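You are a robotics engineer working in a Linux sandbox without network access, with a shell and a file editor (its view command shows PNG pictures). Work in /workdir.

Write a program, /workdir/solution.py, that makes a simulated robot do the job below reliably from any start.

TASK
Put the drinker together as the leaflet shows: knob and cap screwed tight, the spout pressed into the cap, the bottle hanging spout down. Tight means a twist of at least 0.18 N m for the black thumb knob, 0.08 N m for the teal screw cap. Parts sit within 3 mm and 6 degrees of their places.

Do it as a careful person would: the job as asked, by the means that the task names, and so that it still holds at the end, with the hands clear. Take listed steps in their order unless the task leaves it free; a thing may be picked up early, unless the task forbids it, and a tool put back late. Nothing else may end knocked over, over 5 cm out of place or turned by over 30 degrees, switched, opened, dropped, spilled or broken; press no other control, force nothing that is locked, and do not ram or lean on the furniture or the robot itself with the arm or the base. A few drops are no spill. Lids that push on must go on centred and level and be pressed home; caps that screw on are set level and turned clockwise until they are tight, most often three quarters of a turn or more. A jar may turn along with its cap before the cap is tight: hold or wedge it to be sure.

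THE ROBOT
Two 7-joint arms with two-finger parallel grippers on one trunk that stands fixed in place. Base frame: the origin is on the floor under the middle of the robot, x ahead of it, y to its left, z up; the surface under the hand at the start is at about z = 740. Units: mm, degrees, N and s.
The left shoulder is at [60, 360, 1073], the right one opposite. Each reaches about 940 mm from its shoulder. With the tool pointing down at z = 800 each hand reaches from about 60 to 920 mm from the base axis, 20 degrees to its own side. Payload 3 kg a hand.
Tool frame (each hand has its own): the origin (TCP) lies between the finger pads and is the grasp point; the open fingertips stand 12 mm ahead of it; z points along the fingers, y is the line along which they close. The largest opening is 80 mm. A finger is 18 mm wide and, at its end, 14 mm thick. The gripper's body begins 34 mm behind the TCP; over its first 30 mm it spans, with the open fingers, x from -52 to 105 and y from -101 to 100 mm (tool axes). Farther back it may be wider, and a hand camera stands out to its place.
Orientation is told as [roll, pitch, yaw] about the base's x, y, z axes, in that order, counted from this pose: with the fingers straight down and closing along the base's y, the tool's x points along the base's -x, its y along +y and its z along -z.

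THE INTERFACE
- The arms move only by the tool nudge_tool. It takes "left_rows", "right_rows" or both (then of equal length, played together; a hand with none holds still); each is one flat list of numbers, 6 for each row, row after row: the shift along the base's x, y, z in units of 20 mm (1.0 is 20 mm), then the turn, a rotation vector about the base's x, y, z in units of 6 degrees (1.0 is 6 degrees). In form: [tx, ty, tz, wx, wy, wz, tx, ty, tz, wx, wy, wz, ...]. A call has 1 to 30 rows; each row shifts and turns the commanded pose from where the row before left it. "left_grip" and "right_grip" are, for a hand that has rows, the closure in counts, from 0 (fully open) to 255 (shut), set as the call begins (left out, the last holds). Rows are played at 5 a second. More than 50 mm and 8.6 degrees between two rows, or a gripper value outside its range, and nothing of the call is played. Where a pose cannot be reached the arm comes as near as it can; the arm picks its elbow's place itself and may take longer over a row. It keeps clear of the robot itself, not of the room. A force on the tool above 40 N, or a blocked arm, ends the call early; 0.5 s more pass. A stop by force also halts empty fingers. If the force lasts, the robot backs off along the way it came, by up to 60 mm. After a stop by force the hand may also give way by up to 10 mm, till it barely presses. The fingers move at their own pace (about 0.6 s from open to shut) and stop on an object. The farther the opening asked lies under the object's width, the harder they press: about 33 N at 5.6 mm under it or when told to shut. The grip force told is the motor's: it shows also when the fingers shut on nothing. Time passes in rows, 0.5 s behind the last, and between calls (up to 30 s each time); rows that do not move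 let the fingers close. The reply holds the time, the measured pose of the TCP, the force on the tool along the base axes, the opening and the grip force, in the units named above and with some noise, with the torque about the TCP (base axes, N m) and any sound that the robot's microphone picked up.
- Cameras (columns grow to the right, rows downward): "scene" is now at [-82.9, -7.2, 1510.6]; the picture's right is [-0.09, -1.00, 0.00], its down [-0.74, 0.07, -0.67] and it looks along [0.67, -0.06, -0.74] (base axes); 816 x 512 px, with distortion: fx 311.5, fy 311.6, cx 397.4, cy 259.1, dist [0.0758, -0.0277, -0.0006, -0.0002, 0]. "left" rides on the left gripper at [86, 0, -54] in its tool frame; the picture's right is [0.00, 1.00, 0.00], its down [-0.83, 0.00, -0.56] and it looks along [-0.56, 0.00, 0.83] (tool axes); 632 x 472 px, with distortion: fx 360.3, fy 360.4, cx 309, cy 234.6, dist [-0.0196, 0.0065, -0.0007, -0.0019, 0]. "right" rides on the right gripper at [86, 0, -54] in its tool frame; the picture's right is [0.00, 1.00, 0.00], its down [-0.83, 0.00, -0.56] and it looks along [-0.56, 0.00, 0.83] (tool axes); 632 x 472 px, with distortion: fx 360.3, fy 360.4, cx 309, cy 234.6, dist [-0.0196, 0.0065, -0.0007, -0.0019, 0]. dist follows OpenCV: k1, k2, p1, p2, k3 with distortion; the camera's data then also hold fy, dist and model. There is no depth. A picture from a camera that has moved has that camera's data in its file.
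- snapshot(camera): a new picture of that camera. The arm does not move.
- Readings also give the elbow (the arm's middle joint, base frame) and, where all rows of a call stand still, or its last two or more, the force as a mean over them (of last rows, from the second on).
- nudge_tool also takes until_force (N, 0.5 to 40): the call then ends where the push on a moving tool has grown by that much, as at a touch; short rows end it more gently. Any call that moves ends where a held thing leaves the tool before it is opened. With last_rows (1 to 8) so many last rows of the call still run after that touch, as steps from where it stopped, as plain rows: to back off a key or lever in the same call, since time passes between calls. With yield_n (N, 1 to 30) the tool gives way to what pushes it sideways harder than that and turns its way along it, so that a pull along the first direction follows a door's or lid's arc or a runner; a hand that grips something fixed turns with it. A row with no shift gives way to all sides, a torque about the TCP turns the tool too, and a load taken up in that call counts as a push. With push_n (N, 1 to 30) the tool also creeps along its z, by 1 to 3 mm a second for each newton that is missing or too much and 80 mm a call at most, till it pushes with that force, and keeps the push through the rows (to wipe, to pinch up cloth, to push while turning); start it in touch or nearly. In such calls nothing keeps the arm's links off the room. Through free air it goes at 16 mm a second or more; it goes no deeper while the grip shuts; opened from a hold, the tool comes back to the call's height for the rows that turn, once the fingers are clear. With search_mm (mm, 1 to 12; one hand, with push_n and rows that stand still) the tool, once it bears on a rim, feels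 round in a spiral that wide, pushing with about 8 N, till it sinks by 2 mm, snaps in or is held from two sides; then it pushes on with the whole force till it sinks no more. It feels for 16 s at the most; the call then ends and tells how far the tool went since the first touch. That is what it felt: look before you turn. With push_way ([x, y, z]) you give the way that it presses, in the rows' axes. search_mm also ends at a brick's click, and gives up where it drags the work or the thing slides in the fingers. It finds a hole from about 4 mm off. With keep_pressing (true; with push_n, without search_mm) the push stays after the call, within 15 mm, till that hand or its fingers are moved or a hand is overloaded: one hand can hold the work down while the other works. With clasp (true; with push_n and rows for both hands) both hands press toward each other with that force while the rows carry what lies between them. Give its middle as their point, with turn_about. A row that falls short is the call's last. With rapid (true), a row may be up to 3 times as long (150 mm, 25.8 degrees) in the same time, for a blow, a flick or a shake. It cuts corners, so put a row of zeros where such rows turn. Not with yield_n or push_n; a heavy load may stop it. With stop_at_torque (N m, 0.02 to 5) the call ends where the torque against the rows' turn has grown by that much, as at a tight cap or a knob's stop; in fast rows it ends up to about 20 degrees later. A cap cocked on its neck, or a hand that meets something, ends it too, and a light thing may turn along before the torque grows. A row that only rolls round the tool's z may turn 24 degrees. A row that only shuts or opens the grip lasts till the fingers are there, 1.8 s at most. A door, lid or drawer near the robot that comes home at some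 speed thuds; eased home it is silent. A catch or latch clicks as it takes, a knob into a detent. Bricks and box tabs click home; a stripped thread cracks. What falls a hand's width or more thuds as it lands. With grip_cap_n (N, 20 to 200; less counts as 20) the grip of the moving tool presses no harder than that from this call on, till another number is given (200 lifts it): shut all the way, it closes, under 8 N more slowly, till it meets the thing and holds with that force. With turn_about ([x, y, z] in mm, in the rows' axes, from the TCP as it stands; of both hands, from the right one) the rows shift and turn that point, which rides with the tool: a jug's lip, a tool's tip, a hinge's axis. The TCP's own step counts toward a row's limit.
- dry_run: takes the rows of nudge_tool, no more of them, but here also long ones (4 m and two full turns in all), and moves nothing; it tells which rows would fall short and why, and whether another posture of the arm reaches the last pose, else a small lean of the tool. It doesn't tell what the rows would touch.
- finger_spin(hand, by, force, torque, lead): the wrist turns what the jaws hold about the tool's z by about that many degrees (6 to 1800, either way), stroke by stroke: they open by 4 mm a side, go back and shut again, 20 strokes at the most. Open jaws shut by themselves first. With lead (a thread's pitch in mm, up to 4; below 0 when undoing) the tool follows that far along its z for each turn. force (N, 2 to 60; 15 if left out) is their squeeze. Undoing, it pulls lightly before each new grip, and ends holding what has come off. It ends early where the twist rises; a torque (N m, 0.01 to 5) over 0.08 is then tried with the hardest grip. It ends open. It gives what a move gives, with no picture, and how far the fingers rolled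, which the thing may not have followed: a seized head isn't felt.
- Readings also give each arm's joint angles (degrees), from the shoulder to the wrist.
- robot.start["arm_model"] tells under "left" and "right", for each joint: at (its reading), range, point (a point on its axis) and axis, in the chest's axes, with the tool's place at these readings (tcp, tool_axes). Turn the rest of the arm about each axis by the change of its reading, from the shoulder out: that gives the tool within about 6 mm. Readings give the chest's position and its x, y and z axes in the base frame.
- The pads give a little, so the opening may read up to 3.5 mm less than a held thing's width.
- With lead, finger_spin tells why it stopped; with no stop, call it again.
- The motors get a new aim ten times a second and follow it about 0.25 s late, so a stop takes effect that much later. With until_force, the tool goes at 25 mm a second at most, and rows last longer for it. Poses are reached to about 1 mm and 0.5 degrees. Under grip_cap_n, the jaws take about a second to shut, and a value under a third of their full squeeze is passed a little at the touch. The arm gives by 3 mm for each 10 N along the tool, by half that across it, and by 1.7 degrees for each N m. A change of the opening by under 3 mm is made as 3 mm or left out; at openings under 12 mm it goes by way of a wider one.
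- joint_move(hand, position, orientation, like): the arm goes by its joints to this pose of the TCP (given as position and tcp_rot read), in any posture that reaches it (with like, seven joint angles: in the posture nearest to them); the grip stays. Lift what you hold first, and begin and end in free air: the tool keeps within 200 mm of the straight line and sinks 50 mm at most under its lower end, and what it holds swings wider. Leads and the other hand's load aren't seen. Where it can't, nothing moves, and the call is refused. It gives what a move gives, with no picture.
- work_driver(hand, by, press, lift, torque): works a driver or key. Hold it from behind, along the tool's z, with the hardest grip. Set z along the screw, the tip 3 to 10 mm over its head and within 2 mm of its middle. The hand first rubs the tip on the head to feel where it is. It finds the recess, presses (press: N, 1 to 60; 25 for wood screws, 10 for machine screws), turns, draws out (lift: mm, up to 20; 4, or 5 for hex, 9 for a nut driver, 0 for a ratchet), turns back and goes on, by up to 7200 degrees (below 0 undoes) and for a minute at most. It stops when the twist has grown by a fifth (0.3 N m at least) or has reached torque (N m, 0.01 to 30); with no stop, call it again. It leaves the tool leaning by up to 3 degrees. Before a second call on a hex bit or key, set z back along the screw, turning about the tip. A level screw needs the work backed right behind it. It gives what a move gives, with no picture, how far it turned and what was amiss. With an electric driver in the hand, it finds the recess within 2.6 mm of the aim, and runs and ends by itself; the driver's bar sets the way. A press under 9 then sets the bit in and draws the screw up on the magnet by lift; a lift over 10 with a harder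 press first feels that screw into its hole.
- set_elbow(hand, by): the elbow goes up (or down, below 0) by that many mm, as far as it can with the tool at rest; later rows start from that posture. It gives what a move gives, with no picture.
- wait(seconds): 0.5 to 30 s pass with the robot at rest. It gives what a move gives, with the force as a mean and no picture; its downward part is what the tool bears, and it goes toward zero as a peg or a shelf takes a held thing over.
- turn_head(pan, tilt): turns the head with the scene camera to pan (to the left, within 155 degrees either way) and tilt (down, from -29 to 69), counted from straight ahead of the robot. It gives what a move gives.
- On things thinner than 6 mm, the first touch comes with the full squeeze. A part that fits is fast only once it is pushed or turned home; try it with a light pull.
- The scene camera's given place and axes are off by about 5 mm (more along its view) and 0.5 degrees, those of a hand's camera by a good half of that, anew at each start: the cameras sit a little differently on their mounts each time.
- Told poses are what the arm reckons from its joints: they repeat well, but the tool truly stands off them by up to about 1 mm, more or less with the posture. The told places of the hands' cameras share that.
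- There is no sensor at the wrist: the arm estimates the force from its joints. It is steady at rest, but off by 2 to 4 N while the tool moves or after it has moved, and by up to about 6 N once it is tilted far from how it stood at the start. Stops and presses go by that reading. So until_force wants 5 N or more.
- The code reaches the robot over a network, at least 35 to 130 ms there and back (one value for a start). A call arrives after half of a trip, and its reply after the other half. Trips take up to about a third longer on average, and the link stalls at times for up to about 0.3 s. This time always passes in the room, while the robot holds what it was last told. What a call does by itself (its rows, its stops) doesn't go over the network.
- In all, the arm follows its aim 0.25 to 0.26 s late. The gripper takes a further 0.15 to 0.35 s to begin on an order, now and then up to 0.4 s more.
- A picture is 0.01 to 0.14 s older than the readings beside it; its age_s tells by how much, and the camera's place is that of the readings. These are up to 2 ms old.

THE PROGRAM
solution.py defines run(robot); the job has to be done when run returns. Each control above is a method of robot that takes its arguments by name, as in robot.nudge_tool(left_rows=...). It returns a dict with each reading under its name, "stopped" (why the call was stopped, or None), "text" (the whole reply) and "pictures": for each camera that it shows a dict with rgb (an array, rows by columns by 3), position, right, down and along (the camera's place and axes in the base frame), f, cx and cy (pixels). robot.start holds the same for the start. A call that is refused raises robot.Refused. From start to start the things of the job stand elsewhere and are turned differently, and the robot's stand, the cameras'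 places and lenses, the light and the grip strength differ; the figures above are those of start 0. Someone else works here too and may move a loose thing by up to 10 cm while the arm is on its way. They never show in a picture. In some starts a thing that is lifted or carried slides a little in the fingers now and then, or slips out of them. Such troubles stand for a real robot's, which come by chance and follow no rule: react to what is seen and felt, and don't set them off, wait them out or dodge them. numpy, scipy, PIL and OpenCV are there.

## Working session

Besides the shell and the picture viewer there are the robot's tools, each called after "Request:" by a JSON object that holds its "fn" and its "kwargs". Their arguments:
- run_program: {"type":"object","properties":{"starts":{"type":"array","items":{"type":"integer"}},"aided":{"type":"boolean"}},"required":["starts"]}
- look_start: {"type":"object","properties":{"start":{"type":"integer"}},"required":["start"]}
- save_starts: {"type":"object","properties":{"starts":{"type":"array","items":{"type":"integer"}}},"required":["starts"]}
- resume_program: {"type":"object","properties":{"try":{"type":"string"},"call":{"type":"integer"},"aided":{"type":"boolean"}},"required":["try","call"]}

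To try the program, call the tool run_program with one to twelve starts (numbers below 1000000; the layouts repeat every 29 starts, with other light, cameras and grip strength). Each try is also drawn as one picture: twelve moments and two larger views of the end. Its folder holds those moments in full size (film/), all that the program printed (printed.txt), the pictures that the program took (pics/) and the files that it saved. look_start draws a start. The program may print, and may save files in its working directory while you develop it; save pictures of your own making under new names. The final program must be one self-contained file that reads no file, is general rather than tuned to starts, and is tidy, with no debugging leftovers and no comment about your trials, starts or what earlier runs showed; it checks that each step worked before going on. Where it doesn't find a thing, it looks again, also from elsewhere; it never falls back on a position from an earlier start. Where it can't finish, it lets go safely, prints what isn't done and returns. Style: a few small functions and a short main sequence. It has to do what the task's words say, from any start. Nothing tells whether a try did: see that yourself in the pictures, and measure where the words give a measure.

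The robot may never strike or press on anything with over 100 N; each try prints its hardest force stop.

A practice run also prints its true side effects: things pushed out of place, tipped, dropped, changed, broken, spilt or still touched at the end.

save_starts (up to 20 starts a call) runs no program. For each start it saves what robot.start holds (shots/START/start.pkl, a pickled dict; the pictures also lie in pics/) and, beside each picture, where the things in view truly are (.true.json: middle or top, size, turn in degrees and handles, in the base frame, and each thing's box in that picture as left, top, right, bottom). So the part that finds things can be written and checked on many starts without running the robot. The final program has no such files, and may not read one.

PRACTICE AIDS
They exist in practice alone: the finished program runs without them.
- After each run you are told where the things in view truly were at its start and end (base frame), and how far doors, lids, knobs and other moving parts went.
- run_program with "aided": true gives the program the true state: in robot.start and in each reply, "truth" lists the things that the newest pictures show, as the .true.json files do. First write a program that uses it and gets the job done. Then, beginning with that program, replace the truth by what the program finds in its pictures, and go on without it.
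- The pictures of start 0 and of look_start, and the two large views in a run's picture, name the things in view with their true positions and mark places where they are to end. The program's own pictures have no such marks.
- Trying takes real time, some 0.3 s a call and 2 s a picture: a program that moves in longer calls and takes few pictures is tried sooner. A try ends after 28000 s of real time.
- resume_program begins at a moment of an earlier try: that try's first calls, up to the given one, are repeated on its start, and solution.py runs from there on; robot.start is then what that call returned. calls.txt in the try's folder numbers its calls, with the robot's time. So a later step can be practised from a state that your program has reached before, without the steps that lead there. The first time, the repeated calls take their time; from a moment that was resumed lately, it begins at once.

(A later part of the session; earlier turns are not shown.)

```bash
cd /workdir && cat p/6_job.py
```

```text
# ---------------------------------------------------------------- taking and setting down

PLAY, HOVER, ATTEMPTS = 10, 30, 15
FIRM, STANDING, HELD = [2, 2, 1, 0.01, 0.01, 0.7], [2, 2, 0.3, 0.3, 0.3, 3], [2, 2, 2, 1, 1, 1]
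Plan = namedtuple("Plan", "cost arm grasp pose")
NO_PLAN = Plan(np.inf, None, None, None)


def axial(name, way=-1):
    """The grasps of a part with the tool along its axis, from its top or (1) from its foot; the best one first."""
    return sorted((grasp for grasp in PARTS[name].grasps if way * grasp.pose[2, 2] > 0.99), key=lambda g: g.cost)


def holds(name, poses, grasp):
    """The tool poses that hold a part so at these poses, without those that come from the side or from below."""
    tools = (np.reshape(poses, (-1, 1, 4, 4)) @ PARTS[name].twins @ grasp.pose).reshape(-1, 4, 4)
    return tools[tools[:, 2, 2] < -0.3]


def plan(cell, name, goals, grasps=None, arms=None):
    """The best arm and grasp to take a part and, if there are goals, to set it at one of them."""
    grasps, best = grasps or PARTS[name].grasps, NO_PLAN
    costs = [grasp.cost for grasp in grasps] + cell.whim(len(grasps))
    for n in np.argsort(costs):
        grasp, opening = grasps[n], grasps[n].width + PLAY
        takes = holds(name, cell.places[name], grasp)
        puts = None if goals is None else holds(name, goals, grasp)
        if (not len(takes) or goals is not None and not len(puts)
                or fingers(grasp.width + 3).gap(grasp.pose[None], SHAPES[name], SAME)[0] < 0.5):
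            continue
        for arm in arms or [arm for arm in cell.arms if not arm.load]:
            cost, pose = arm.choose(takes, opening, arm.obstacles(), costs[n] + cell.whim(len(takes)), best.cost)
            if pose is not None and goals is not None:
                cost = arm.choose(puts, opening, arm.obstacles([name]), cost, best.cost).cost
            if cost < best.cost:
                best = Plan(cost, arm, grasp, pose)
    return best


def inspect(arm, view):
    """Measures how the load sits in the fingers."""
    score, pose = in_hand(SHAPES[arm.load], arm.pose, arm.grasp.pose, arm.cell.screened([view], arm.load))
    if score < 0.5 * FOUND:
        raise Trouble(f"the {arm.load} is not held as it should be")
    swing, arm.grasp = norm(rotvec(inv(pose) @ arm.load_pose)), arm.grasp._replace(pose=inv(pose) @ arm.pose)
    if swing > 15:
        raise Trouble(f"the {arm.load} has swung in the fingers")


def clasp(arm, name, grasp, pose):
    """Shuts the fingers on a part that has this pose."""
    arm.grip(0)
    if not grasp.width - 4 < arm.read("opening") < grasp.width + 2:
        raise Trouble(f"the fingers did not close on the {name} as they should")
    x, _, z = (inv(pose @ grasp.pose) @ arm.pose)[:3, 3]
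    arm.load, arm.grasp = name, grasp._replace(pose=grasp.pose @ shift(x, 0, z))


def close_in(arm, name, grasp, tool, spread):
    """From a pose drawn back from the tool pose: looks again, goes in and grips."""
    score, pose = judge(SHAPES[name], [tool @ inv(grasp.pose)], arm.cell.screened([arm.look()], name), spread)
    if score < 0.75 * FOUND:
        raise Trouble(f"the {name} is no longer where it was")
    arm.jump(backed(pose @ grasp.pose, 22))
    if arm.line(pose @ grasp.pose, step=4, until_force=8):
        raise Trouble(f"the fingers met something on their way to the {name}")
    clasp(arm, name, grasp, pose)


def take(cell, name, way):
    """Picks a part up as planned; returns the arm that holds it."""
    _, arm, grasp, tool = way
    arm.grip(grasp.width + PLAY)
    arm.travel(backed(tool, HOVER))
    close_in(arm, name, grasp, tool, STANDING)
    del cell.places[name]
    arm.line(backed(arm.aim, HOVER), step=10)
    inspect(arm, arm.look())
    return arm


def setting(arm, name, goals, grasp):
    """The best tool pose to set a part at one of the goals with this grasp, or None."""
    tools = holds(name, goals, grasp)
    for lift in shift(z=2), SAME:
        tool = arm.choose(lift @ tools, grasp.width + PLAY, arm.obstacles(), arm.cell.whim(len(tools))).pose
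        if tool is not None:
            return inv(lift) @ tool
    return None


def bring(arm, goals, lift):
    """Carries the load to a place above one of the goals; returns that goal."""
    tool = setting(arm, arm.load, goals, arm.grasp)
    if tool is None:
        raise Trouble(f"there is no room to set the {arm.load} down")
    arm.travel(backed(tool, lift))
    return tool @ inv(arm.grasp.pose)


def align(arm, goal, base, place, offset, spread):
    """Brings the load to an offset from its goal on the base, by pictures of both; returns the goal as seen."""
    seat = inv(place) @ goal
    for _ in range(3):
        view = arm.look()
        inspect(arm, view)
        score, seen = judge(SHAPES[base], [place], arm.cell.screened([view], base), spread)
        if score < 0.5 * FOUND:
            raise Trouble(f"the {base} is no longer where it was")
        miss = inv(arm.load_pose) @ shift(*offset) @ seen @ seat
        arm.jump(shift(*offset) @ seen @ seat @ arm.grasp.pose)
        if norm(miss[:3, 3]) < 6 and norm(rotvec(miss)) < 3:
            break
    return seen @ seat


def advance(arm, goal, way=-UP):
    """Moves the load along a way until it touches at its goal; on a rim, it feels for the hole."""
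    for _ in range(3):
        arm.line(shift(*((goal - arm.load_pose)[:3, 3] @ way + 2) * way) @ arm.aim, step=2.5, until_force=6)
        miss = (goal - arm.load_pose)[:3, 3]
        if norm(np.cross(miss, way)) > 5:
            break
        if miss @ way < 3.5:
            return
        arm.play(STILL, push_n=10, push_way=way.tolist(), search_mm=4)
        arm.aim = arm.pose
    raise Trouble(f"the {arm.load} does not go into its place")


def let_go(arm):
    arm.cell.places[arm.load], arm.load = arm.load_pose, None
    arm.grip(arm.grasp.width + PLAY)
    arm.line(backed(arm.aim, HOVER), step=10)


def free_places(cell, name, anyhow=False):
    """Poses in which a part can rest, in its usual way or anyhow, at a roomy place that both arms reach."""
    spots = np.stack(np.meshgrid(range(-110, 91, 20), np.r_[-300:-150:20, 160:301:20], 10), -1).reshape(-1, 3)
    spots = carry(cell.stand, spots)
    room = np.min([shape.distance(carry(inv(pose), spots)) for shape, pose in cell.obstacles(["floor", name])], 0)
    tools = twists(np.c_[spots, 0 * spots]) @ DOWN
    ease = sum(np.minimum(arm.chain.solve(tools)[1], 10) * arm.may_go(tools) for arm in cell.arms)
    merits = np.minimum(room, 75) + 2 * ease - 0.12 * norm(spots[:, :2] - [520, 0])
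    x, y, _ = spots[np.argmax(merits + cell.whim(len(spots)))]
    shape, _, lies, _ = PARTS[name]
    return np.array([settle(shape, shift(*[x, y, 0] - shape.middle(lie)) @ lie, cell.stand)
                     for lie in lies if anyhow or np.allclose(lie[2], lies[0][2])])


def places_as_held(arm):
    """Poses of the load with the hand upright over a roomy place, till the load or the fingertips nearly touch."""
    shape, inside = SHAPES[arm.load], inv(arm.grasp.pose)
    x, y, _ = shape.middle(free_places(arm.cell, arm.load)[0])
    height = max(carry(inside, shape.hull)[:, 2].max(), 13)
    return shift(x, y, arm.cell.stand[2, 3] + height) @ yaws(30) @ DOWN @ inside


def hold_out(arm):
    """Holds the load out level toward the other arm, above a free part of the board."""
    x, y, z = arm.cell.stand[:3, 3]
    spot = shift(min(x - 30, 580), y - np.copysign(150, y) + 60 * arm.sign, z + 265)
    poses = spot @ turn(x=90 * arm.sign) @ ROUND
    tool = arm.choose(poses, 80, arm.obstacles(), 8 * np.abs(poses[:, 2, 1]) + arm.cell.whim(len(poses))).pose
    if tool is None:
        raise Trouble(f"the {arm.load} cannot be held out")
    arm.travel(tool)
    inspect(arm, arm.look())


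def meet(giver, grasps):
    """The other hand takes hold of the giver's load too."""
    hold_out(giver)
    name, taker, best = giver.load, giver.other, NO_PLAN
    for grasp in sorted(grasps, key=lambda grasp: grasp.cost):
        tools = giver.load_pose @ PARTS[name].twins @ grasp.pose
        costs = grasp.cost + 10 * np.abs(tools[:, :3, 1] @ giver.pose[:3, 1]) + 50 * (tools[:, 2, 2] < -0.3)
        cost, tool = taker.choose(tools, grasp.width + PLAY, taker.obstacles(together=True), costs, best.cost)
        if cost < best.cost:
            best = Plan(cost, taker, grasp, tool)
    if best.pose is None or taker.load:
        raise Trouble(f"the other hand cannot take the {name}")
    taker.grip(best.grasp.width + 2 * PLAY)
    taker.travel(backed(best.pose, 130), together=True)
    taker.jump(backed(best.pose, 50))
    close_in(taker, name, best.grasp, best.pose, HELD)
    return taker


def withdraw(arm):
    """Opens a hand whose load the other one holds, and draws it back."""
    arm.load = None
    arm.grip(arm.grasp.width + 2 * PLAY)
    arm.line(backed(arm.aim, 110))
    return arm.other


def set_down(arm, anyhow=False, wanted=()):
    """Sets the load at a roomy place, the usual way up and if possible so turned that a wanted grasp can be had.

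    Where this hand cannot do that, it sets the load down anyhow if that must do, or else hands it over.
    """
    cell, name, usual = arm.cell, arm.load, free_places(arm.cell, arm.load)
    choices = [[pose for pose in usual if any(setting(arm, name, pose, grasp) is not None for grasp in wanted)], usual]
    if anyhow or arm.other.load:
        choices += [free_places(cell, name, anyhow=True)] + ([] if arm.by_foot else [places_as_held(arm)])
    for goals in choices:
        if setting(arm, name, goals, arm.grasp) is not None:
            break
    else:
        goals = usual
        meet(arm, [grasp for grasp in PARTS[name].grasps
                   if (goals[0] @ grasp.pose)[2, 2] < -0.8 and setting(arm.other, name, goals, grasp) is not None])
        arm = withdraw(arm)
    tool = shift(z=-4) @ bring(arm, goals, 100) @ arm.grasp.pose
    for _ in range(3):
        if not arm.line(tool, step=3, until_force=6) or arm.pose[2, 3] < tool[2, 3] + 8:
            break
    let_go(arm)


def rearrange(cell, name, wanted=()):
    way = plan(cell, name, free_places(cell, name))
    way = way if way.arm else plan(cell, name, None)
    if not way.arm:
        raise Trouble(f"there is no way to take the {name}")
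    set_down(take(cell, name, way), wanted=wanted)


def fetch(cell, name, goal, grasps=None, arms=None):
    """Takes a part so that it can be set at the goal; returns the arm that holds it."""
    for _ in range(3):
        locate(cell, name)
        way = plan(cell, name, goal, grasps, arms)
        if way.arm:
            return take(cell, name, way)
        rearrange(cell, name, grasps or ())
    raise Trouble(f"the {name} cannot be taken the right way")


def spin(arm, by, torque, lead):
    """Turns what is between the fingers clockwise and ends open; returns whether the twist rose to the torque."""
    arm.load = None
    stopped = arm.order("finger_spin", hand=arm.side, by=by, torque=torque, lead=lead)
    arm.aim = arm.pose
    return "twist" in (stopped or "")


def square_up(arm, pose):
    """Sets the open hand on an upright pose's axis, turning it as little as can be."""
    tools = pose @ yaws(1)
    arm.jump(tools[np.argmax(tools[:, :3, 0] @ arm.pose[:3, 0])])


# ---------------------------------------------------------------- the job

def check_seat(arm, name, goal, base="stand"):
    """Looks from two sides whether a part that was let go sits at its goal on the base."""
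    cell, shape, seat = arm.cell, SHAPES[name], inv(arm.cell.places[base]) @ goal
    views = close_views(cell, name, arm)
    score, pose = judge(shape, [goal, cell.places[name]], views, [1, 1, 2, 3, 3, 3])
    if score < FOUND:
        raise Trouble(f"the {name} is not in its place")
    cell.places[name] = pose
    goal = refine(SHAPES[base], cell.places[base], cell.screened(views, base), FIRM).pose @ seat
    if norm((shape.middle(pose) - shape.middle(goal)) / [2.6, 2.6, 4.2]) > 1 or angle(pose[:3, 2], goal[:3, 2]) > 4:
        raise Trouble(f"the {name} does not sit well")
    cell.places[name] = goal


def mount(cell, name, seat, lifts, base="stand", grasps=None):
    """Lowers a part onto its seat on the base, lining it up at each of the heights above that."""
    goal = cell.places[base] @ seat
    arm = cell.holder(name) or fetch(cell, name, goal, grasps)
    goal = bring(arm, goal, lifts[0] + 2)
    for lift in lifts:
        seen = align(arm, goal, base, cell.places[base], lift * UP, FIRM)
    advance(arm, seen)
    let_go(arm)
    check_seat(arm, name, goal, base)


def fit_part(name, seat, lifts, base, cell):
    mount(cell, name, seat, lifts, base)
    cell.loose.remove(name)


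def wind(arm, pose, by, torque):
    """Spins the knob and sets the hand back to a pose, so that the fingertips do not creep down onto the bracket."""
    tight = spin(arm, by, torque, STUD_PITCH)
    square_up(arm, pose)
    return tight


def lift_off(arm, name, grasp):
    """Lifts the part between the open fingers, unless a light pull shows that it is fast."""
    clasp(arm, name, grasp, arm.pose @ inv(grasp.pose))
    del arm.cell.places[name]
    if arm.line(backed(arm.aim, HOVER), step=3, until_force=5):
        let_go(arm)


def screw_knob(cell):
    seat = shift(POST_X, 0, BRACKET_TOP)
    if cell.attempt:
        cell.places.setdefault("knob", cell.stand @ seat)
        locate(cell, "knob")
    if "knob" not in cell.places or norm((cell.places["knob"] - cell.stand @ seat)[:3, 3]) > 8:
        mount(cell, "knob", shift(POST_X, 0, THREAD_START), [15], grasps=axial("knob"))
    _, arm, grasp, tool = plan(cell, "knob", None, axial("knob")[:1])
    if not arm:
        raise Trouble("the knob is out of reach")
    arm.grip(grasp.width + PLAY)
    arm.travel(backed(tool, HOVER))
    close_in(arm, "knob", grasp, tool, STANDING)
    tool = shift(z=(cell.stand @ seat @ grasp.pose - arm.aim)[2, 3] + 2.5) @ arm.aim
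    if not any(wind(arm, tool, 720, 0.24) for _ in range(6)):
        lift_off(arm, "knob", grasp)
        raise Trouble("the knob does not come tight")
    wind(arm, tool, 30, 0.3)
    arm.line(backed(arm.aim, HOVER), step=10)
    check_seat(arm, "knob", cell.stand @ seat)
    cell.loose.remove("knob")


def join(arm, whole, *parts):
    """From now on the parts count as a whole, which the arm holds."""
    for name in parts:
        arm.cell.loose.remove(name)
        arm.cell.places.pop(name, None)
    arm.cell.loose.append(whole)
    arm.load = whole


def spout_arm(cell):
    """The arm on the spout's side."""
    if "spout" not in cell.places:
        locate(cell, "spout")
    return max(cell.arms, key=lambda arm: arm.sign * cell.places["spout"][1, 3])


def stand_bottle(cell, arm):
    """Sees to it that the bottle stands upright, well on the board, with room for the arm's hand to turn above it."""
    grasp = axial("capped bottle")[0]
    for _ in range(3):
        locate(cell, "bottle")
        tools = cell.places["bottle"] @ ROUND @ grasp.pose
        inside = np.abs(inv(cell.stand) @ cell.places["bottle"])[:2, 3] < BOARD_SIZE / 2 - 30
        if inside.all() and tools[0, 2, 2] < -0.99 and arm.choose(tools, 45, arm.obstacles()).cost < 12:
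            if min(shape.gap(tools, *obstacle).min() for shape in (HAND, fingers(45))
                   for obstacle in arm.obstacles(["bottle"])) > 6:
                return
        rearrange(cell, "bottle")
    raise Trouble("the bottle cannot be stood clear")


def start_cap(cell):
    """Screws the cap onto the standing bottle until that turns along, and lifts the bottle by it."""
    arm, grasp = spout_arm(cell), axial("capped bottle")[0]
    stand_bottle(cell, arm)
    fetch(cell, "cap", cell.places["bottle"] @ shift(z=CAP_ON_NECK), axial("cap"), [arm])
    goal = bring(arm, cell.places["bottle"] @ shift(z=CAP_ON_NECK), 25)
    goal = align(arm, goal, "bottle", cell.places["bottle"], 18 * UP, STANDING)
    advance(arm, goal)
    bottle, cell.places["cap"], arm.load = goal @ shift(z=-CAP_ON_NECK), goal, None
    arm.grip(grasp.width + PLAY)
    square_up(arm, bottle @ grasp.pose)
    spin(arm, 450, 0.1, NECK_PITCH)
    square_up(arm, bottle @ grasp.pose)
    clasp(arm, "cap", axial("cap")[0], arm.aim @ inv(axial("cap")[0].pose))
    del cell.places["cap"]
    arm.line(backed(arm.aim, HOVER), step=10)
    views = cell.screened([arm.look()], "bottle")
    stayed, came = (judge(SHAPES["bottle"], [pose], views, STANDING) for pose in (bottle, shift(z=HOVER) @ bottle))
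    if stayed.score > max(came.score, FOUND):
        raise Trouble("the cap has not caught the thread")
    join(arm, "capped bottle", "bottle", "cap")
    arm.grasp = grasp
    inspect(arm, views[0])


def hold_both_ends(cell, name):
    """One hand holds the bottle by its cap and the other by its foot; returns the first."""
    arm = cell.holder(name) or fetch(cell, name, None, axial(name)[:1], [spout_arm(cell)])
    if arm.by_foot:
        return meet(arm, axial(name)[:1])
    return meet(arm, axial(name, 1)[:1]).other


def screw_cap(cell):
    if "cap" in cell.loose:
        start_cap(cell)
    arm = hold_both_ends(cell, "capped bottle")
    tight = any(spin(arm, 720, 0.18, NECK_PITCH) for _ in range(3))
    holder = withdraw(arm)
    if not tight:
        raise Trouble("the cap does not come tight")
    join(holder, "shut bottle", "capped bottle")


def push_in(arm, bottle):
    """Presses the spout into the cap till it snaps; if that is not heard, a light pull has to show it fast."""
    out, arm.cell.sounds = bottle[:3, 2], ""
    tools = bottle @ shift(z=SPOUT_PRESSED) @ ROUND @ arm.grasp.pose
    costs = 20 * tools[:, 2, 2] + arm.cell.whim(len(tools))
    tool = arm.choose(shift(*20 * out) @ tools, 20, arm.obstacles(together=True), costs).pose
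    if tool is None:
        raise Trouble("the spout cannot be brought to the cap")
    arm.travel(shift(*50 * out) @ tool, together=True)
    try:
        arm.jump(tool)
        goal = align(arm, shift(*-20 * out) @ tool @ inv(arm.grasp.pose), "shut bottle", bottle, 14 * out, HELD)
        advance(arm, goal, -out)
        arm.line(shift(*-30 * out) @ arm.aim, step=2, until_force=22)
        arm.line(goal @ arm.grasp.pose, step=3)
        if "snap" not in arm.cell.sounds and not arm.line(shift(*20 * out) @ arm.aim, step=2, until_force=5):
            raise Trouble("the spout does not snap in")
    except Trouble:
        arm.line(shift(*70 * out) @ arm.aim, step=10)
        raise


def press_spout(cell):
    """One hand holds the bottle by its foot while the other, holding the spout by its tube, presses it in."""
    holder = cell.holder("shut bottle") or withdraw(hold_both_ends(cell, "shut bottle"))
    across = [grasp for grasp in PARTS["spout"].grasps if grasp.pose[2, 0] < -0.99]
    arm = fetch(cell, "spout", None, [across[0], axial("spout")[0]])
    hold_out(holder)
    push_in(arm, holder.load_pose)
    join(holder, "whole bottle", "shut bottle", "spout")
    withdraw(arm)


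STEPS = {
    "find the kit": get_bearings,
    "set the dish into its ring": partial(fit_part, "dish", shift(RING_X, 0, BASE_TOP), [19], "stand"),
    "slide the sleeve over the post": partial(fit_part, "sleeve", shift(POST_X, 0, BASE_TOP), [108], "stand"),
    "set the bracket on the post": partial(fit_part, "bracket", shift(POST_X, 0, SLEEVE_TOP), [52], "stand"),
    "screw the knob tight": screw_knob,
    "screw the cap tight": screw_cap,
    "press the spout into the cap": press_spout,
    "hang the bottle": partial(fit_part, "whole bottle", shift(RING_X - POST_X, 0, BRACKET_TOP - SLEEVE_TOP + SHOULDER)
                               @ DOWN, [75, 33], "bracket"),
}


def free_hands(cell, keep_bottle=True):
    """Opens and draws back the empty hands, and sets down what the others hold."""
    for arm in cell.arms:
        arm.aim = arm.pose
        if not arm.load:
            arm.grip(arm.read("opening") + PLAY)
            if norm((arm.pose - arm.other.pose)[:3, 3]) < 180 and arm.other.load:
                arm.line(backed(arm.aim, 110))
    for arm in sorted(cell.arms, key=lambda arm: arm.by_foot):
        if arm.load and not (keep_bottle and arm.by_foot):
            set_down(arm, anyhow=True)


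def persist(cell, step):
    """Tries a step until it works; returns whether it did."""
    for cell.attempt in range(ATTEMPTS):
        try:
            if cell.attempt:
                free_hands(cell)
            step(cell)
            return True
        except Trouble as trouble:
            print(f"Trouble: {trouble}")
    return False


def retire(cell):
    free_hands(cell, keep_bottle=False)
    for arm in cell.arms:
        arm.park()


def run(robot):
    cell, todo = Cell(robot), list(STEPS)
    while todo and persist(cell, STEPS[todo[0]]):
        todo.pop(0)
    if not persist(cell, retire):
        todo.append("clear the hands")
    print("Not done: " + ", ".join(todo) if todo else "The drinker is put together.")
```

```bash
cd /workdir && cat p/5_robot.py p/2_kit.py
```

```text
# ---------------------------------------------------------------- the arms

STILL = [[0.0] * 6]
TRAVEL_HEIGHT, MOST_CROSSING, ARMS_APART = 135, 265, 260
CEILING = Shape(100, air=[Box(0, 110, 400, 600)])
Choice = namedtuple("Choice", "cost pose")
NO_CHOICE = Choice(np.inf, None)


def viewing(target, distance, yaw=0, pitch=0):
    """The tool pose whose camera looks at the target."""
    return shift(*target) @ turn(z=yaw) @ turn(y=pitch) @ DOWN @ shift(*-distance * CAMERA[:3, 2] - CAMERA[:3, 3])


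def raised(pose, height):
    return shift(z=max(0, height - pose[2, 3])) @ pose


def backed(pose, by):
    """A tool pose drawn back from its work: upward, or along the tool where that lies about level."""
    return shift(z=by) @ pose if pose[2, 2] < -0.3 else pose @ shift(z=-by)


class Arm:
    def __init__(self, cell, side):
        self.cell, self.side, self.sign = cell, side, 1 if side == "left" else -1
        start = cell.readings
        self.chain = Chain(start["arm_model"][side], frame(start["chest position"], start["chest axes"]))
        self.mount, self.green = SAME, None
        self.aim, self.load, self.grasp = self.pose, None, None

    def read(self, name):
        return self.cell.readings[f"{self.side}_{name}"]

    @property
    def other(self):
        return self.cell.arms[self.sign > 0]

    @property
    def pose(self):
        axes = Rotation.from_euler("xyz", self.read("tcp_rot"), degrees=True).as_matrix().T
        return frame(self.read("position"), axes) @ DOWN

    @property
    def load_pose(self):
        return self.pose @ inv(self.grasp.pose)

    @property
    def by_foot(self):
        """Whether the hand holds the bottle from its foot."""
        return "bottle" in (self.load or "") and self.grasp.pose[2, 2] > 0.99

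    def bodies(self, opening=None):
        """Hand, fingers and load in the tool's frame; given an opening, the empty hand so far open."""
        load = [(SHAPES[self.load], inv(self.grasp.pose))] if self.load and opening is None else []
        return [(HAND, SAME), (fingers(round(opening or self.read("opening"))), SAME)] + load

    def obstacles(self, without=(), together=False):
        other = [(shape, self.other.pose @ pose) for shape, pose in self.other.bodies()] if together else []
        return self.cell.obstacles(without) + other

    def gaps(self, poses, joints, bodies, obstacles):
        """How far the bodies and the forearm keep from each obstacle: obstacles by poses."""
        tools, points, _ = self.chain.forward(joints)
        spine = np.linspace(points[:, 3], points[:, 5], 6, axis=1) + (poses - tools)[:, None, :3, 3]
        return np.array([np.min([shape.gap(poses @ local, other, place) for shape, local in bodies]
                                + [other.distance(carry(inv(place), spine)).min(1) - 70], 0)
                         for other, place in obstacles])

    def may_go(self, poses):
        """Which poses leave the other arm a place to wait that is well within the table."""
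        return max(self.sign * self.cell.stand[1, 3], 0) - self.sign * poses[:, 1, 3] < MOST_CROSSING

    def choose(self, poses, opening, obstacles, costs=0.0, limit=np.inf):
        """The pose that is best reached and has most room, on its way in too."""
        costs = costs + 0.02 * np.maximum(-self.sign * poses[:, 1, 3], 0)
        usable = (costs < limit) & self.may_go(poses)
        if not usable.any():
            return NO_CHOICE
        poses, best = poses[usable], Choice(limit, None)
        joints, room = self.chain.solve(poses)
        high = np.array([raised(pose, self.cell.stand[2, 3] + TRAVEL_HEIGHT) for pose in poses])
        room = np.minimum(room, self.chain.approach(high, joints, 20)[1])
        costs = costs[usable] + np.where(room < 3, np.inf, 0.3 * np.maximum(25 - room, 0)) + 0.01 * np.abs(joints[:, 6])
        soft = np.array([shape is not FLOOR for shape, _ in obstacles])
        for n in np.argsort(costs):
            if costs[n] >= best.cost - 0.3:
                break
            for backs in (0,), (0, 10, 24, 45, 75, 120):
                way = np.array([backed(poses[n], by) for by in backs])
                gaps = self.gaps(way, np.tile(joints[n], (len(way), 1)), self.bodies(opening), obstacles).min(1)
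                cost = costs[n] + np.sum(np.maximum(8 - gaps[soft], 0) ** 2) / 4
                if gaps.min() < 0.9 or cost >= best.cost:
                    break
            else:
                best = Choice(cost, poses[n])
        return best if best.pose is not None else NO_CHOICE

    def order(self, control, **arguments):
        """Calls one of the robot's controls; returns why it was stopped, if so."""
        try:
            self.cell.readings = getattr(self.cell.robot, control)(**arguments)
        except self.cell.robot.Refused as refusal:
            raise Refusal(f"{control} was refused: {refusal}") from refusal
        self.cell.sounds += self.cell.readings.get("heard") or ""
        for arm in self.cell.arms:
            if arm.load and arm.read("opening") < 0.6 * arm.grasp.width:
                name, arm.load, arm.aim, self.aim = arm.load, None, arm.pose, self.pose
                raise Trouble(f"the {name} slipped out of the fingers")
        return self.cell.readings["stopped"]

    def play(self, rows, **options):
        """Plays rows of (shift in mm, turn in degrees); returns why they were stopped, if so."""
        flat = (np.array(rows) / [20, 20, 20, 6, 6, 6]).ravel().tolist()
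        return self.order("nudge_tool", **{f"{self.side}_rows": flat}, **options)

    def line(self, goal, step=30, **options):
        """Goes straight to a pose; returns why it stopped short, if so."""
        way = np.r_[(goal - self.aim)[:3, 3], rotvec(goal @ inv(self.aim))]
        count = int(min(30, np.ceil(max(norm(way[:3]) / step, norm(way[3:]) / 8, 1))))
        stopped = self.play([way / count] * count, **options)
        self.aim = self.pose if stopped else goal
        return stopped

    def jump(self, goal, joints=None):
        """Goes to a pose by the joints, which is the more exact way. Without joint angles, it keeps its posture."""
        stopped = self.order("joint_move", hand=self.side, position=goal[:3, 3].tolist(),
                             orientation=roll_pitch_yaw(goal @ DOWN),
                             like=self.read("joint angles") if joints is None else joints.tolist())
        self.aim = self.pose if stopped else goal
        if stopped:
            raise Trouble(f"the {self.side} arm was stopped on its way")

    def follow(self, poses, path, stride):
        """Goes along poses by their joint angles, or by rows where the robot finds no way for the joints."""
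        for n in range(stride, len(poses), stride):
            try:
                self.jump(poses[n], path[n])
            except Refusal:
                for pose in poses[n - stride + 1:n + 1]:
                    if self.line(pose) or norm((self.pose - pose)[:3, 3]) > 10:
                        raise Trouble(f"the {self.side} arm cannot follow its way") from None
                self.jump(poses[n])

    def travel(self, goal, together=False):
        """Rises, crosses over the things on the table and comes down to a pose. The other arm makes room first."""
        if not together:
            self.other.park(self.aim[1, 3], goal[1, 3])
        obstacles = self.obstacles(together=together) + [(CEILING, self.cell.stand)]
        final = self.chain.solve(goal[None])[0][0]
        for height in self.cell.stand[2, 3] + np.arange(TRAVEL_HEIGHT, 450, 20):
            start, end = raised(self.aim, height), raised(goal, height)
            joints, room = self.chain.approach(np.array([start, end]), np.array([self.read("joint angles"), final]))
            rises = start[2, 3] > self.aim[2, 3] + 1
            path = np.linspace(joints[0] if rises else self.read("joint angles"), joints[1], 13)
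            poses = self.chain.forward(path)[0]
            if room[1] >= 0 and self.gaps(poses, path, self.bodies(), obstacles).min() > 8:
                break
        else:
            raise Trouble(f"the {self.side} arm has no clear way")
        if rises and self.line(start):
            raise Trouble(f"the {self.side} arm was stopped as it rose")
        sags = poses[:, 2, 3].min() < min(start[2, 3], end[2, 3]) - 25
        self.follow(np.vstack([poses[:-1], end[None]]), path, 4 if sags else 12)
        if end[2, 3] > goal[2, 3]:
            self.jump(goal, final)

    def park(self, *needed):
        """Waits at its own side, clear of the y that the other hand needs: high up, or low if it has a load."""
        x, y, z = self.cell.stand[:3, 3]
        x, z = (x, z + 215) if self.load else (min(x, 520), z + 350)
        out = max([400 + self.sign * y / 2] + [ARMS_APART + self.sign * other for other in needed])
        rest = shift(x, self.sign * out, z) @ DOWN
        if norm((rest - self.aim)[:3, 3]) > 30:
            self.travel(rest, together=True)

    def grip(self, opening):
        self.play(STILL, **{f"{self.side}_grip": int(np.clip(255 * (1 - opening / 80), 0, 255))})

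    def look(self):
        self.order("wait", seconds=0.5)
        picture = self.cell.robot.snapshot(camera=self.side)["pictures"][self.side]
        hands = [(fingers(round(arm.read("opening")) + (2 if arm.load else -1)), arm.pose) for arm in self.cell.arms]
        return View(picture, self.pose @ CAMERA @ self.mount, self.green, hands)


# ---------------------------------------------------------------- what is where

class Cell:
    """The robot and what it knows of the things before it."""

    def __init__(self, robot):
        self.robot, self.readings = robot, robot.start
        self.arms = [Arm(self, side) for side in ("left", "right")]
        self.places, self.attempt, self.sounds = {}, 0, ""
        self.loose = ["bracket", "sleeve", "bottle", "dish", "knob", "cap", "spout"]
        self.set_board(shift(450, 0, TABLE_HEIGHT + BOARD_THICKNESS))

    @property
    def stand(self):
        return self.places["stand"]

    def set_board(self, pose):
        self.places.update(floor=pose, fixtures=pose, stand=pose)

    def holder(self, name):
        return next((arm for arm in self.arms if arm.load == name), None)

    def whim(self, count):
        """Extra costs that make each new attempt at a step choose otherwise."""
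        return 4 * min(self.attempt, 2) * np.random.default_rng(self.attempt).random(count)

    def obstacles(self, without=()):
        return [(SHAPES[name], pose) for name, pose in self.places.items() if name not in without]

    def screened(self, views, *without):
        """The views, with all known things but the named ones marked as standing in the way."""
        loads = [(SHAPES[arm.load], arm.load_pose) for arm in self.arms if arm.load and arm.load not in without]
        for view in views:
            view.screens[2:] = self.obstacles(("floor", *without)) + loads
        return views


def overview(cell, arm, x, y):
    """Takes an arm's camera high over this place on the board."""
    target = carry(cell.stand, np.array([[x + 80, y, 0]]))[0]
    target[1] = arm.sign * max(arm.sign * target[1], -140)
    ways = np.array([(distance, pitch) for distance in (480, 430, 380) for pitch in (22, 14, 6, -6, -18)])
    poses = np.array([viewing(target, distance, 0, pitch) for distance, pitch in ways])
    choice = arm.choose(poses, 80, arm.obstacles(), (ways[0] - ways) @ [0.12, 0.25])
    if choice.pose is None:
        raise Trouble(f"the {arm.side} arm cannot get over the board")
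    arm.travel(choice.pose, together=abs((choice.pose - arm.other.aim)[1, 3]) > 340)


def look_round(cell):
    """Finds the board with the head's camera."""
    for arm in cell.arms:
        arm.park()
    for head in (None, (0, 45), (25, 45), (-25, 45), (0, 30), (0, 60)):
        if head:
            cell.arms[0].order("turn_head", pan=head[0], tilt=head[1])
        picture = cell.robot.snapshot(camera="scene")["pictures"]["scene"]
        axes = [picture[name] for name in ("right", "down", "along")]
        share, board = find_board(View(picture, frame(picture["position"], axes)))
        if share > 0.68:
            return board
    raise Trouble("the board was not found")


def sight_pads(arm):
    """Measures from the finger pads where a hand's camera sits, and from the board how it sees colours."""
    arm.mount, sightings = SAME, []
    for opening in (25, 70):
        arm.grip(opening)
        sightings.append((arm.look(), arm.pose, arm.read("opening")))
    share, arm.mount = find_pads(sightings)
    if share < 0.55:
        raise Trouble(f"the {arm.side} camera does not see its fingers")
    for view, _, _ in sightings:
        view.pose = view.pose @ arm.mount
        view.green = arm.green = board_green(view, arm.cell.stand)
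    return sightings


def get_bearings(cell):
    """Finds the stand, the leaflet and the parts, and calibrates the hands' cameras on the stand."""
    cell.set_board(look_round(cell))
    sightings = []
    for arm in cell.arms:
        overview(cell, arm, -30 * cell.attempt, 180 * arm.sign)
        sightings.append(sight_pads(arm))
    views = [pair[-1][0] for pair in sightings]
    score, stand = find_stand(views, cell.stand)
    if score < FOUND:
        raise Trouble("the stand was not found")
    cell.set_board(stand)
    leaflet = find_leaflet(views, stand)
    if leaflet is not None:
        cell.places["leaflet"] = leaflet
    find_loose_parts(cell, views)
    for arm, pair, view in zip(cell.arms, sightings, views):
        near = close_views(cell, "stand", arm, 3, 55)
        error, stand = calibrate(pair, cell.screened([view], "stand") + near, cell.stand)
        arm.mount = arm.mount @ error
        cell.set_board(stand)
    for attempt in range(1, 5):
        if any(name not in cell.places for name in cell.loose):
            survey(cell, attempt)


def find_loose_parts(cell, views):
    """Looks for each loose part where it was, and else all over the table."""
    for name in cell.loose:
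        if not cell.holder(name):
            before, fit = cell.places.pop(name, None), Fit(0, None)
            if before is not None:
                fit = Fit(judge(SHAPES[name], [before], cell.screened(views), AT_REST).score, before)
            if fit.score < 1.5 * FOUND:
                fit = best_of([Fit(max(fit.score, 0.7 * FOUND), before),
                               find(PARTS[name], cell.screened(views), cell.stand)])
            if fit.pose is not None:
                cell.places[name] = fit.pose


def survey(cell, attempt):
    """Looks over the whole table from two places, other ones at each attempt."""
    free, views = [arm for arm in cell.arms if not arm.load], []
    x, y = [(0, 180), (-70, 60), (50, 300), (50, 60), (-70, 300)][attempt % 5]
    for arm, y in zip(free * 2, (y, y if len(free) > 1 else y - 220)):
        overview(cell, arm, x, y * arm.sign)
        views.append(arm.look())
    find_loose_parts(cell, views)


def close_views(cell, name, arm=None, count=2, spacing=45):
    """Near views of a thing, from sides `spacing` degrees apart and as little hidden as can be."""
    shape, pose = SHAPES[name], cell.places[name]
    middle, points = shape.middle(pose), carry(pose, shape.hull[::3])
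    angles = [(yaw, pitch) for yaw in range(0, 360, 30) for pitch in (-10, 5, 20)]
    poses = np.array([viewing(middle, 235, yaw, pitch) for yaw, pitch in angles])
    eyes = (poses @ CAMERA)[:, :3, 3]
    hidden = [np.any([other.hides(carry(inv(place), points), carry(inv(place), eye[None])[0])
                      for other, place in cell.obstacles(["floor", name])], 0).mean() for eye in eyes]
    costs, views = 60 * np.array(hidden) + 0.1 * np.abs(np.array(angles)[:, 1] - 5) + cell.whim(len(poses)), []
    arm = arm or max((arm for arm in cell.arms if not arm.load), key=lambda arm: arm.sign * middle[1])
    for _ in range(count):
        choice = arm.choose(poses, arm.read("opening"), arm.obstacles(), costs)
        if choice.pose is None:
            raise Trouble(f"the {name} is out of reach")
        arm.travel(choice.pose)
        views.append(arm.look())
        apart = angle(unit(eyes - middle), unit(views[-1].eye - middle))
        costs = costs + 0.6 * np.maximum(spacing - apart, 0)
    return cell.screened(views, name)


def measure(cell, name, views):
    """Fits a part to near views of the place where it was seen, in whichever way it lies there."""
    part, before = PARTS[name], cell.places[name]
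    fits = [fit for view in views for fit in guesses(
        view, part.shape, part.rests, view.pixels(part.shape.middle(before)[None])[0], cell.stand, 5)]
    return judge_resting(part, [before] + [fit.pose for fit in fits if fit.score > 0], views, cell.stand)


def locate(cell, name):
    """Measures where a loose part lies. If it is not where it was, the table is searched for it."""
    for attempt in range(6):
        survey(cell, attempt)
        if name in cell.places:
            score, cell.places[name] = measure(cell, name, close_views(cell, name))
            if score > FOUND:
                return
            del cell.places[name]
    raise Trouble(f"the {name} was not found")


# ---------------------------------------------------------------- the kit (a part's origin is the middle of its foot)

TABLE_HEIGHT, BOARD_THICKNESS, BOARD_SIZE = 740, 17, np.array([300, 780])
POST_X, RING_X = 38, -16
BASE_TOP, SLEEVE_TOP, BRACKET_TOP, THREAD_START = 14, 70, 102, 107.3
SHOULDER, CAP_ON_NECK, CAP_STARTED, CAP_TIGHT, SPOUT_PRESSED = 80, 93, 91, 86.4, 102.3
STUD_PITCH, NECK_PITCH = 1, 3

FLOOR = Shape(100, green=[Box(-BOARD_THICKNESS, 0, *BOARD_SIZE / 2)], pine=[Box(-200, -BOARD_THICKNESS, 900, 900)])
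FIXTURES = Shape(2, pine=[Box(0, 10, 6, 24, x=68.3), Box(0, 10, 6, 24, x=-68.3), Box(0, 10, 24, 6, y=58.3),
                          Box(0, 10, 24, 6, y=-58.3), Round(0, 15, 6, 49.5, 150), Round(0, 20, 6, 37, 260),
                          Box(0, 22, 4, 22, -37.5, 260), Round(0, 8, 12, 0, -245)])
LEAFLET = Shape(5, white=[Box(0, 300, 40, 220, x=40)])
LEAFLET_LEAN = 27
STAND = Shape(2.5, [Round(13.2, 15.8, 20.6, RING_X)],
              steel=[Box(0.9, 12.5, 61.3, 51.3), Round(12.5, 15.8, 23.5, RING_X), Box(12.5, 97.9, 7, 7, POST_X),
                     Round(97.9, 112.8, 3, POST_X)])
BOARD = Shape(6, green=[Box(-BOARD_THICKNESS, -0.8, *BOARD_SIZE / 2 - 0.3)])
BOTTLE = [Round(0.5, 78, 20.8), Round(78, 85.3, 15.2), Round(85.3, 99.7, 11)]


def cap(z):
    return [Round(z, z + 14.9, 15), Round(z + 14.9, z + 23.7, 9.9)]


def spout(z):
    return dict(red=[Round(z, z + 7.8, 5.6), Round(z + 7.8, z + 17.8, 8.35)], steel=[Round(z + 17.8, z + 41.2, 2.9)])


Grasp = namedtuple("Grasp", "pose width cost")
Part = namedtuple("Part", "shape twins rests grasps")


def grasps(width, spots, cost=0, best=0, ways=(SAME,), ahead=3):
    """Pinches at the spots (x, z), from every side round the closing axis; `best` degrees from above is best."""
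    return [Grasp(shift(x, 0, z) @ way @ turn(y=tilt) @ DOWN @ shift(z=-ahead), width,
                  cost + 2 * n + 0.1 * abs(abs(tilt) - best))
            for n, (x, z) in enumerate(spots) for way in ways for tilt in (-9, 9, *range(-165, 181, 15))]


def rests(*tilts):
    """Ways to lie, the usual one first: turned about y by each tilt, and in every direction unless upright."""
    return [yaw @ turn(y=tilt) for tilt in tilts for yaw in (yaws(15) if tilt % 180 else [SAME])]


def capped(z):
    """The bottle with its cap at this height."""
    return Part(Shape(1.5, [Round(z + 14, z + 24, 6.6)], blue=BOTTLE, teal=cap(z)), ROUND, rests(0, 90),
                grasps(30, [(0, z + 11)]) + grasps(42, [(0, 30), (0, 60)], 3, best=180))


ROUND, SQUARE = yaws(15), yaws(90)
PARTS = {
    "bracket": Part(Shape(2, [Box(0, 32, 7.4, 7.4), Round(22, 32, 16.4, -54)],
                          wood=[Box(0, 22, 12, 12), Box(22, 32, 24, 13, -10), Round(22, 32, 25.9, -54)]),
                    np.array([SAME]),
                    [yaw @ lie for yaw in yaws(15) for lie in (
                        turn(y=-18), SAME, turn(y=-30), turn(y=-15) @ turn(x=20), turn(y=-15) @ turn(x=-20), DOWN,
                        turn(y=12) @ turn(x=90), turn(y=12) @ turn(x=-90))],
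                    grasps(28, [(0, 28), (-8, 28), (-17, 28)], ways=shift(y=1.2) @ yaws(180))
                    + grasps(24, [(0, 9)], 8, ways=yaws(180))
                    + grasps(52, [(-54, 28)], 8, ways=[turn(z=yaw) for yaw in (0, 30, 150, 180, 210, 330)])
                    + grasps(10, [(-54, 27)], 15, ways=[turn(z=yaw) @ shift(y=20) @ turn(x=-90) @ flip
                                                        for yaw in (0, 45, 90, 135, 180) for flip in yaws(180)])),
    "sleeve": Part(Shape(1.5, [Box(0, 56, 7.4, 7.4)], wood=[Box(0, 56, 12, 12)]),
                   np.vstack([SQUARE, shift(z=56) @ DOWN @ SQUARE]),
                   [turn(z=yaw) for yaw in range(0, 90, 10)] + rests(90)[:12],
                   grasps(24, [(0, 47), (0, 52)]) + grasps(24, [(0, 47)], 3, ahead=6)),
    "bottle": Part(Shape(2, [Round(85, 100, 9.4)], blue=BOTTLE), ROUND, rests(0, 90),
                   grasps(42, [(0, 68), (0, 50)], 3) + grasps(22, [(0, 94)])),
    "dish": Part(Shape(1.5, [Round(1.5, 14, 18.1)], steel=[Round(0, 1.2, 16), Round(1.2, 14, 19.2)]), ROUND,
                 rests(0, 180), grasps(39, [(0, 15.5)]) + grasps(39, [(0, 2)], 3, best=180)),
    "knob": Part(Shape(1, [Round(0, 17, 3.5)], black=[Round(0, 4, 10), Round(4, 16.8, 13.1)]), ROUND, rests(0, 90, 180),
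                 grasps(26, [(0, 12), (0, 15)]) + grasps(26, [(0, 5)], 3, best=180)
                 + grasps(26, [(0, 10)], 5, ahead=6)),
    "cap": Part(Shape(1, [Round(0, 13, 11.5), Round(14, 24, 6.6)], teal=cap(0)), ROUND, rests(0, 90, 180),
                grasps(30, [(0, 12), (0, 15)]) + grasps(30, [(0, 4)], 3, best=180)),
    "spout": Part(Shape(0.8, **spout(0)), ROUND, rests(90, 0),
                  grasps(6, [(0, 28.5)], best=90, ahead=6.5) + grasps(16.5, [(0, 13)], 10, best=90, ahead=6.5)
                  + [Grasp(shift(z=20.6) @ turn(x=way) @ shift(z=-6.5), 41.2, 12) for way in (90, -90)]),
    "capped bottle": capped(CAP_STARTED),
    "shut bottle": capped(CAP_TIGHT),
    "whole bottle": Part(Shape(1.5, blue=BOTTLE, teal=cap(CAP_TIGHT), **spout(SPOUT_PRESSED)), ROUND, rests(90, 0),
                         grasps(42, [(0, 30), (0, 15), (0, 60)], best=180)),
}
SHAPES = dict(floor=FLOOR, fixtures=FIXTURES, stand=STAND, leaflet=LEAFLET,
              **{name: part.shape for name, part in PARTS.items()})


# ---------------------------------------------------------------- the hands (tool frame)

CAMERA = frame([86, 0, -54], [[0, 1, 0], [-0.8268, 0, -0.5625], [-0.5625, 0, 0.8268]])
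PAD_EDGES = np.array([[[-8.5, 1.5, -5.4], [-8.6, 7.0, -5.5]], [[8.55, 9.4, -3.8], [8.4, 9.4, 9.2]],
                      [[7.5, 2.0, 10.7], [7.5, 8.5, 10.85]], [[-7.3, 8.0, -5.55], [6.2, 8.0, -5.55]]])
PAD_MIDDLE = np.array([1.0, 4.5, 0.0])


@lru_cache(maxsize=None)
def fingers(opening):
    return Shape(1.5, white=[Box(z0, z1, hx, (y1 - y0) / 2, y=side * (opening + y0 + y1) / 2) for side in (1, -1)
                             for z0, z1, hx, y0, y1 in ((-6, 11.5, 9, 0, 14.5), (-20, -6, 10, 8, 22),
                                                        (-34, -20, 11, 12, 27))])


HAND = Shape(3, white=[Box(-60, -34, 22, 102), Box(-110, -60, 31, 102), Box(-82, -46, 14, 16, -40),
                       Box(-88, -47, 20, 16, 92), Box(-102, -68, 30, 14, 55), Round(-160, -110, 80),
                       Round(-250, -160, 55)])
```

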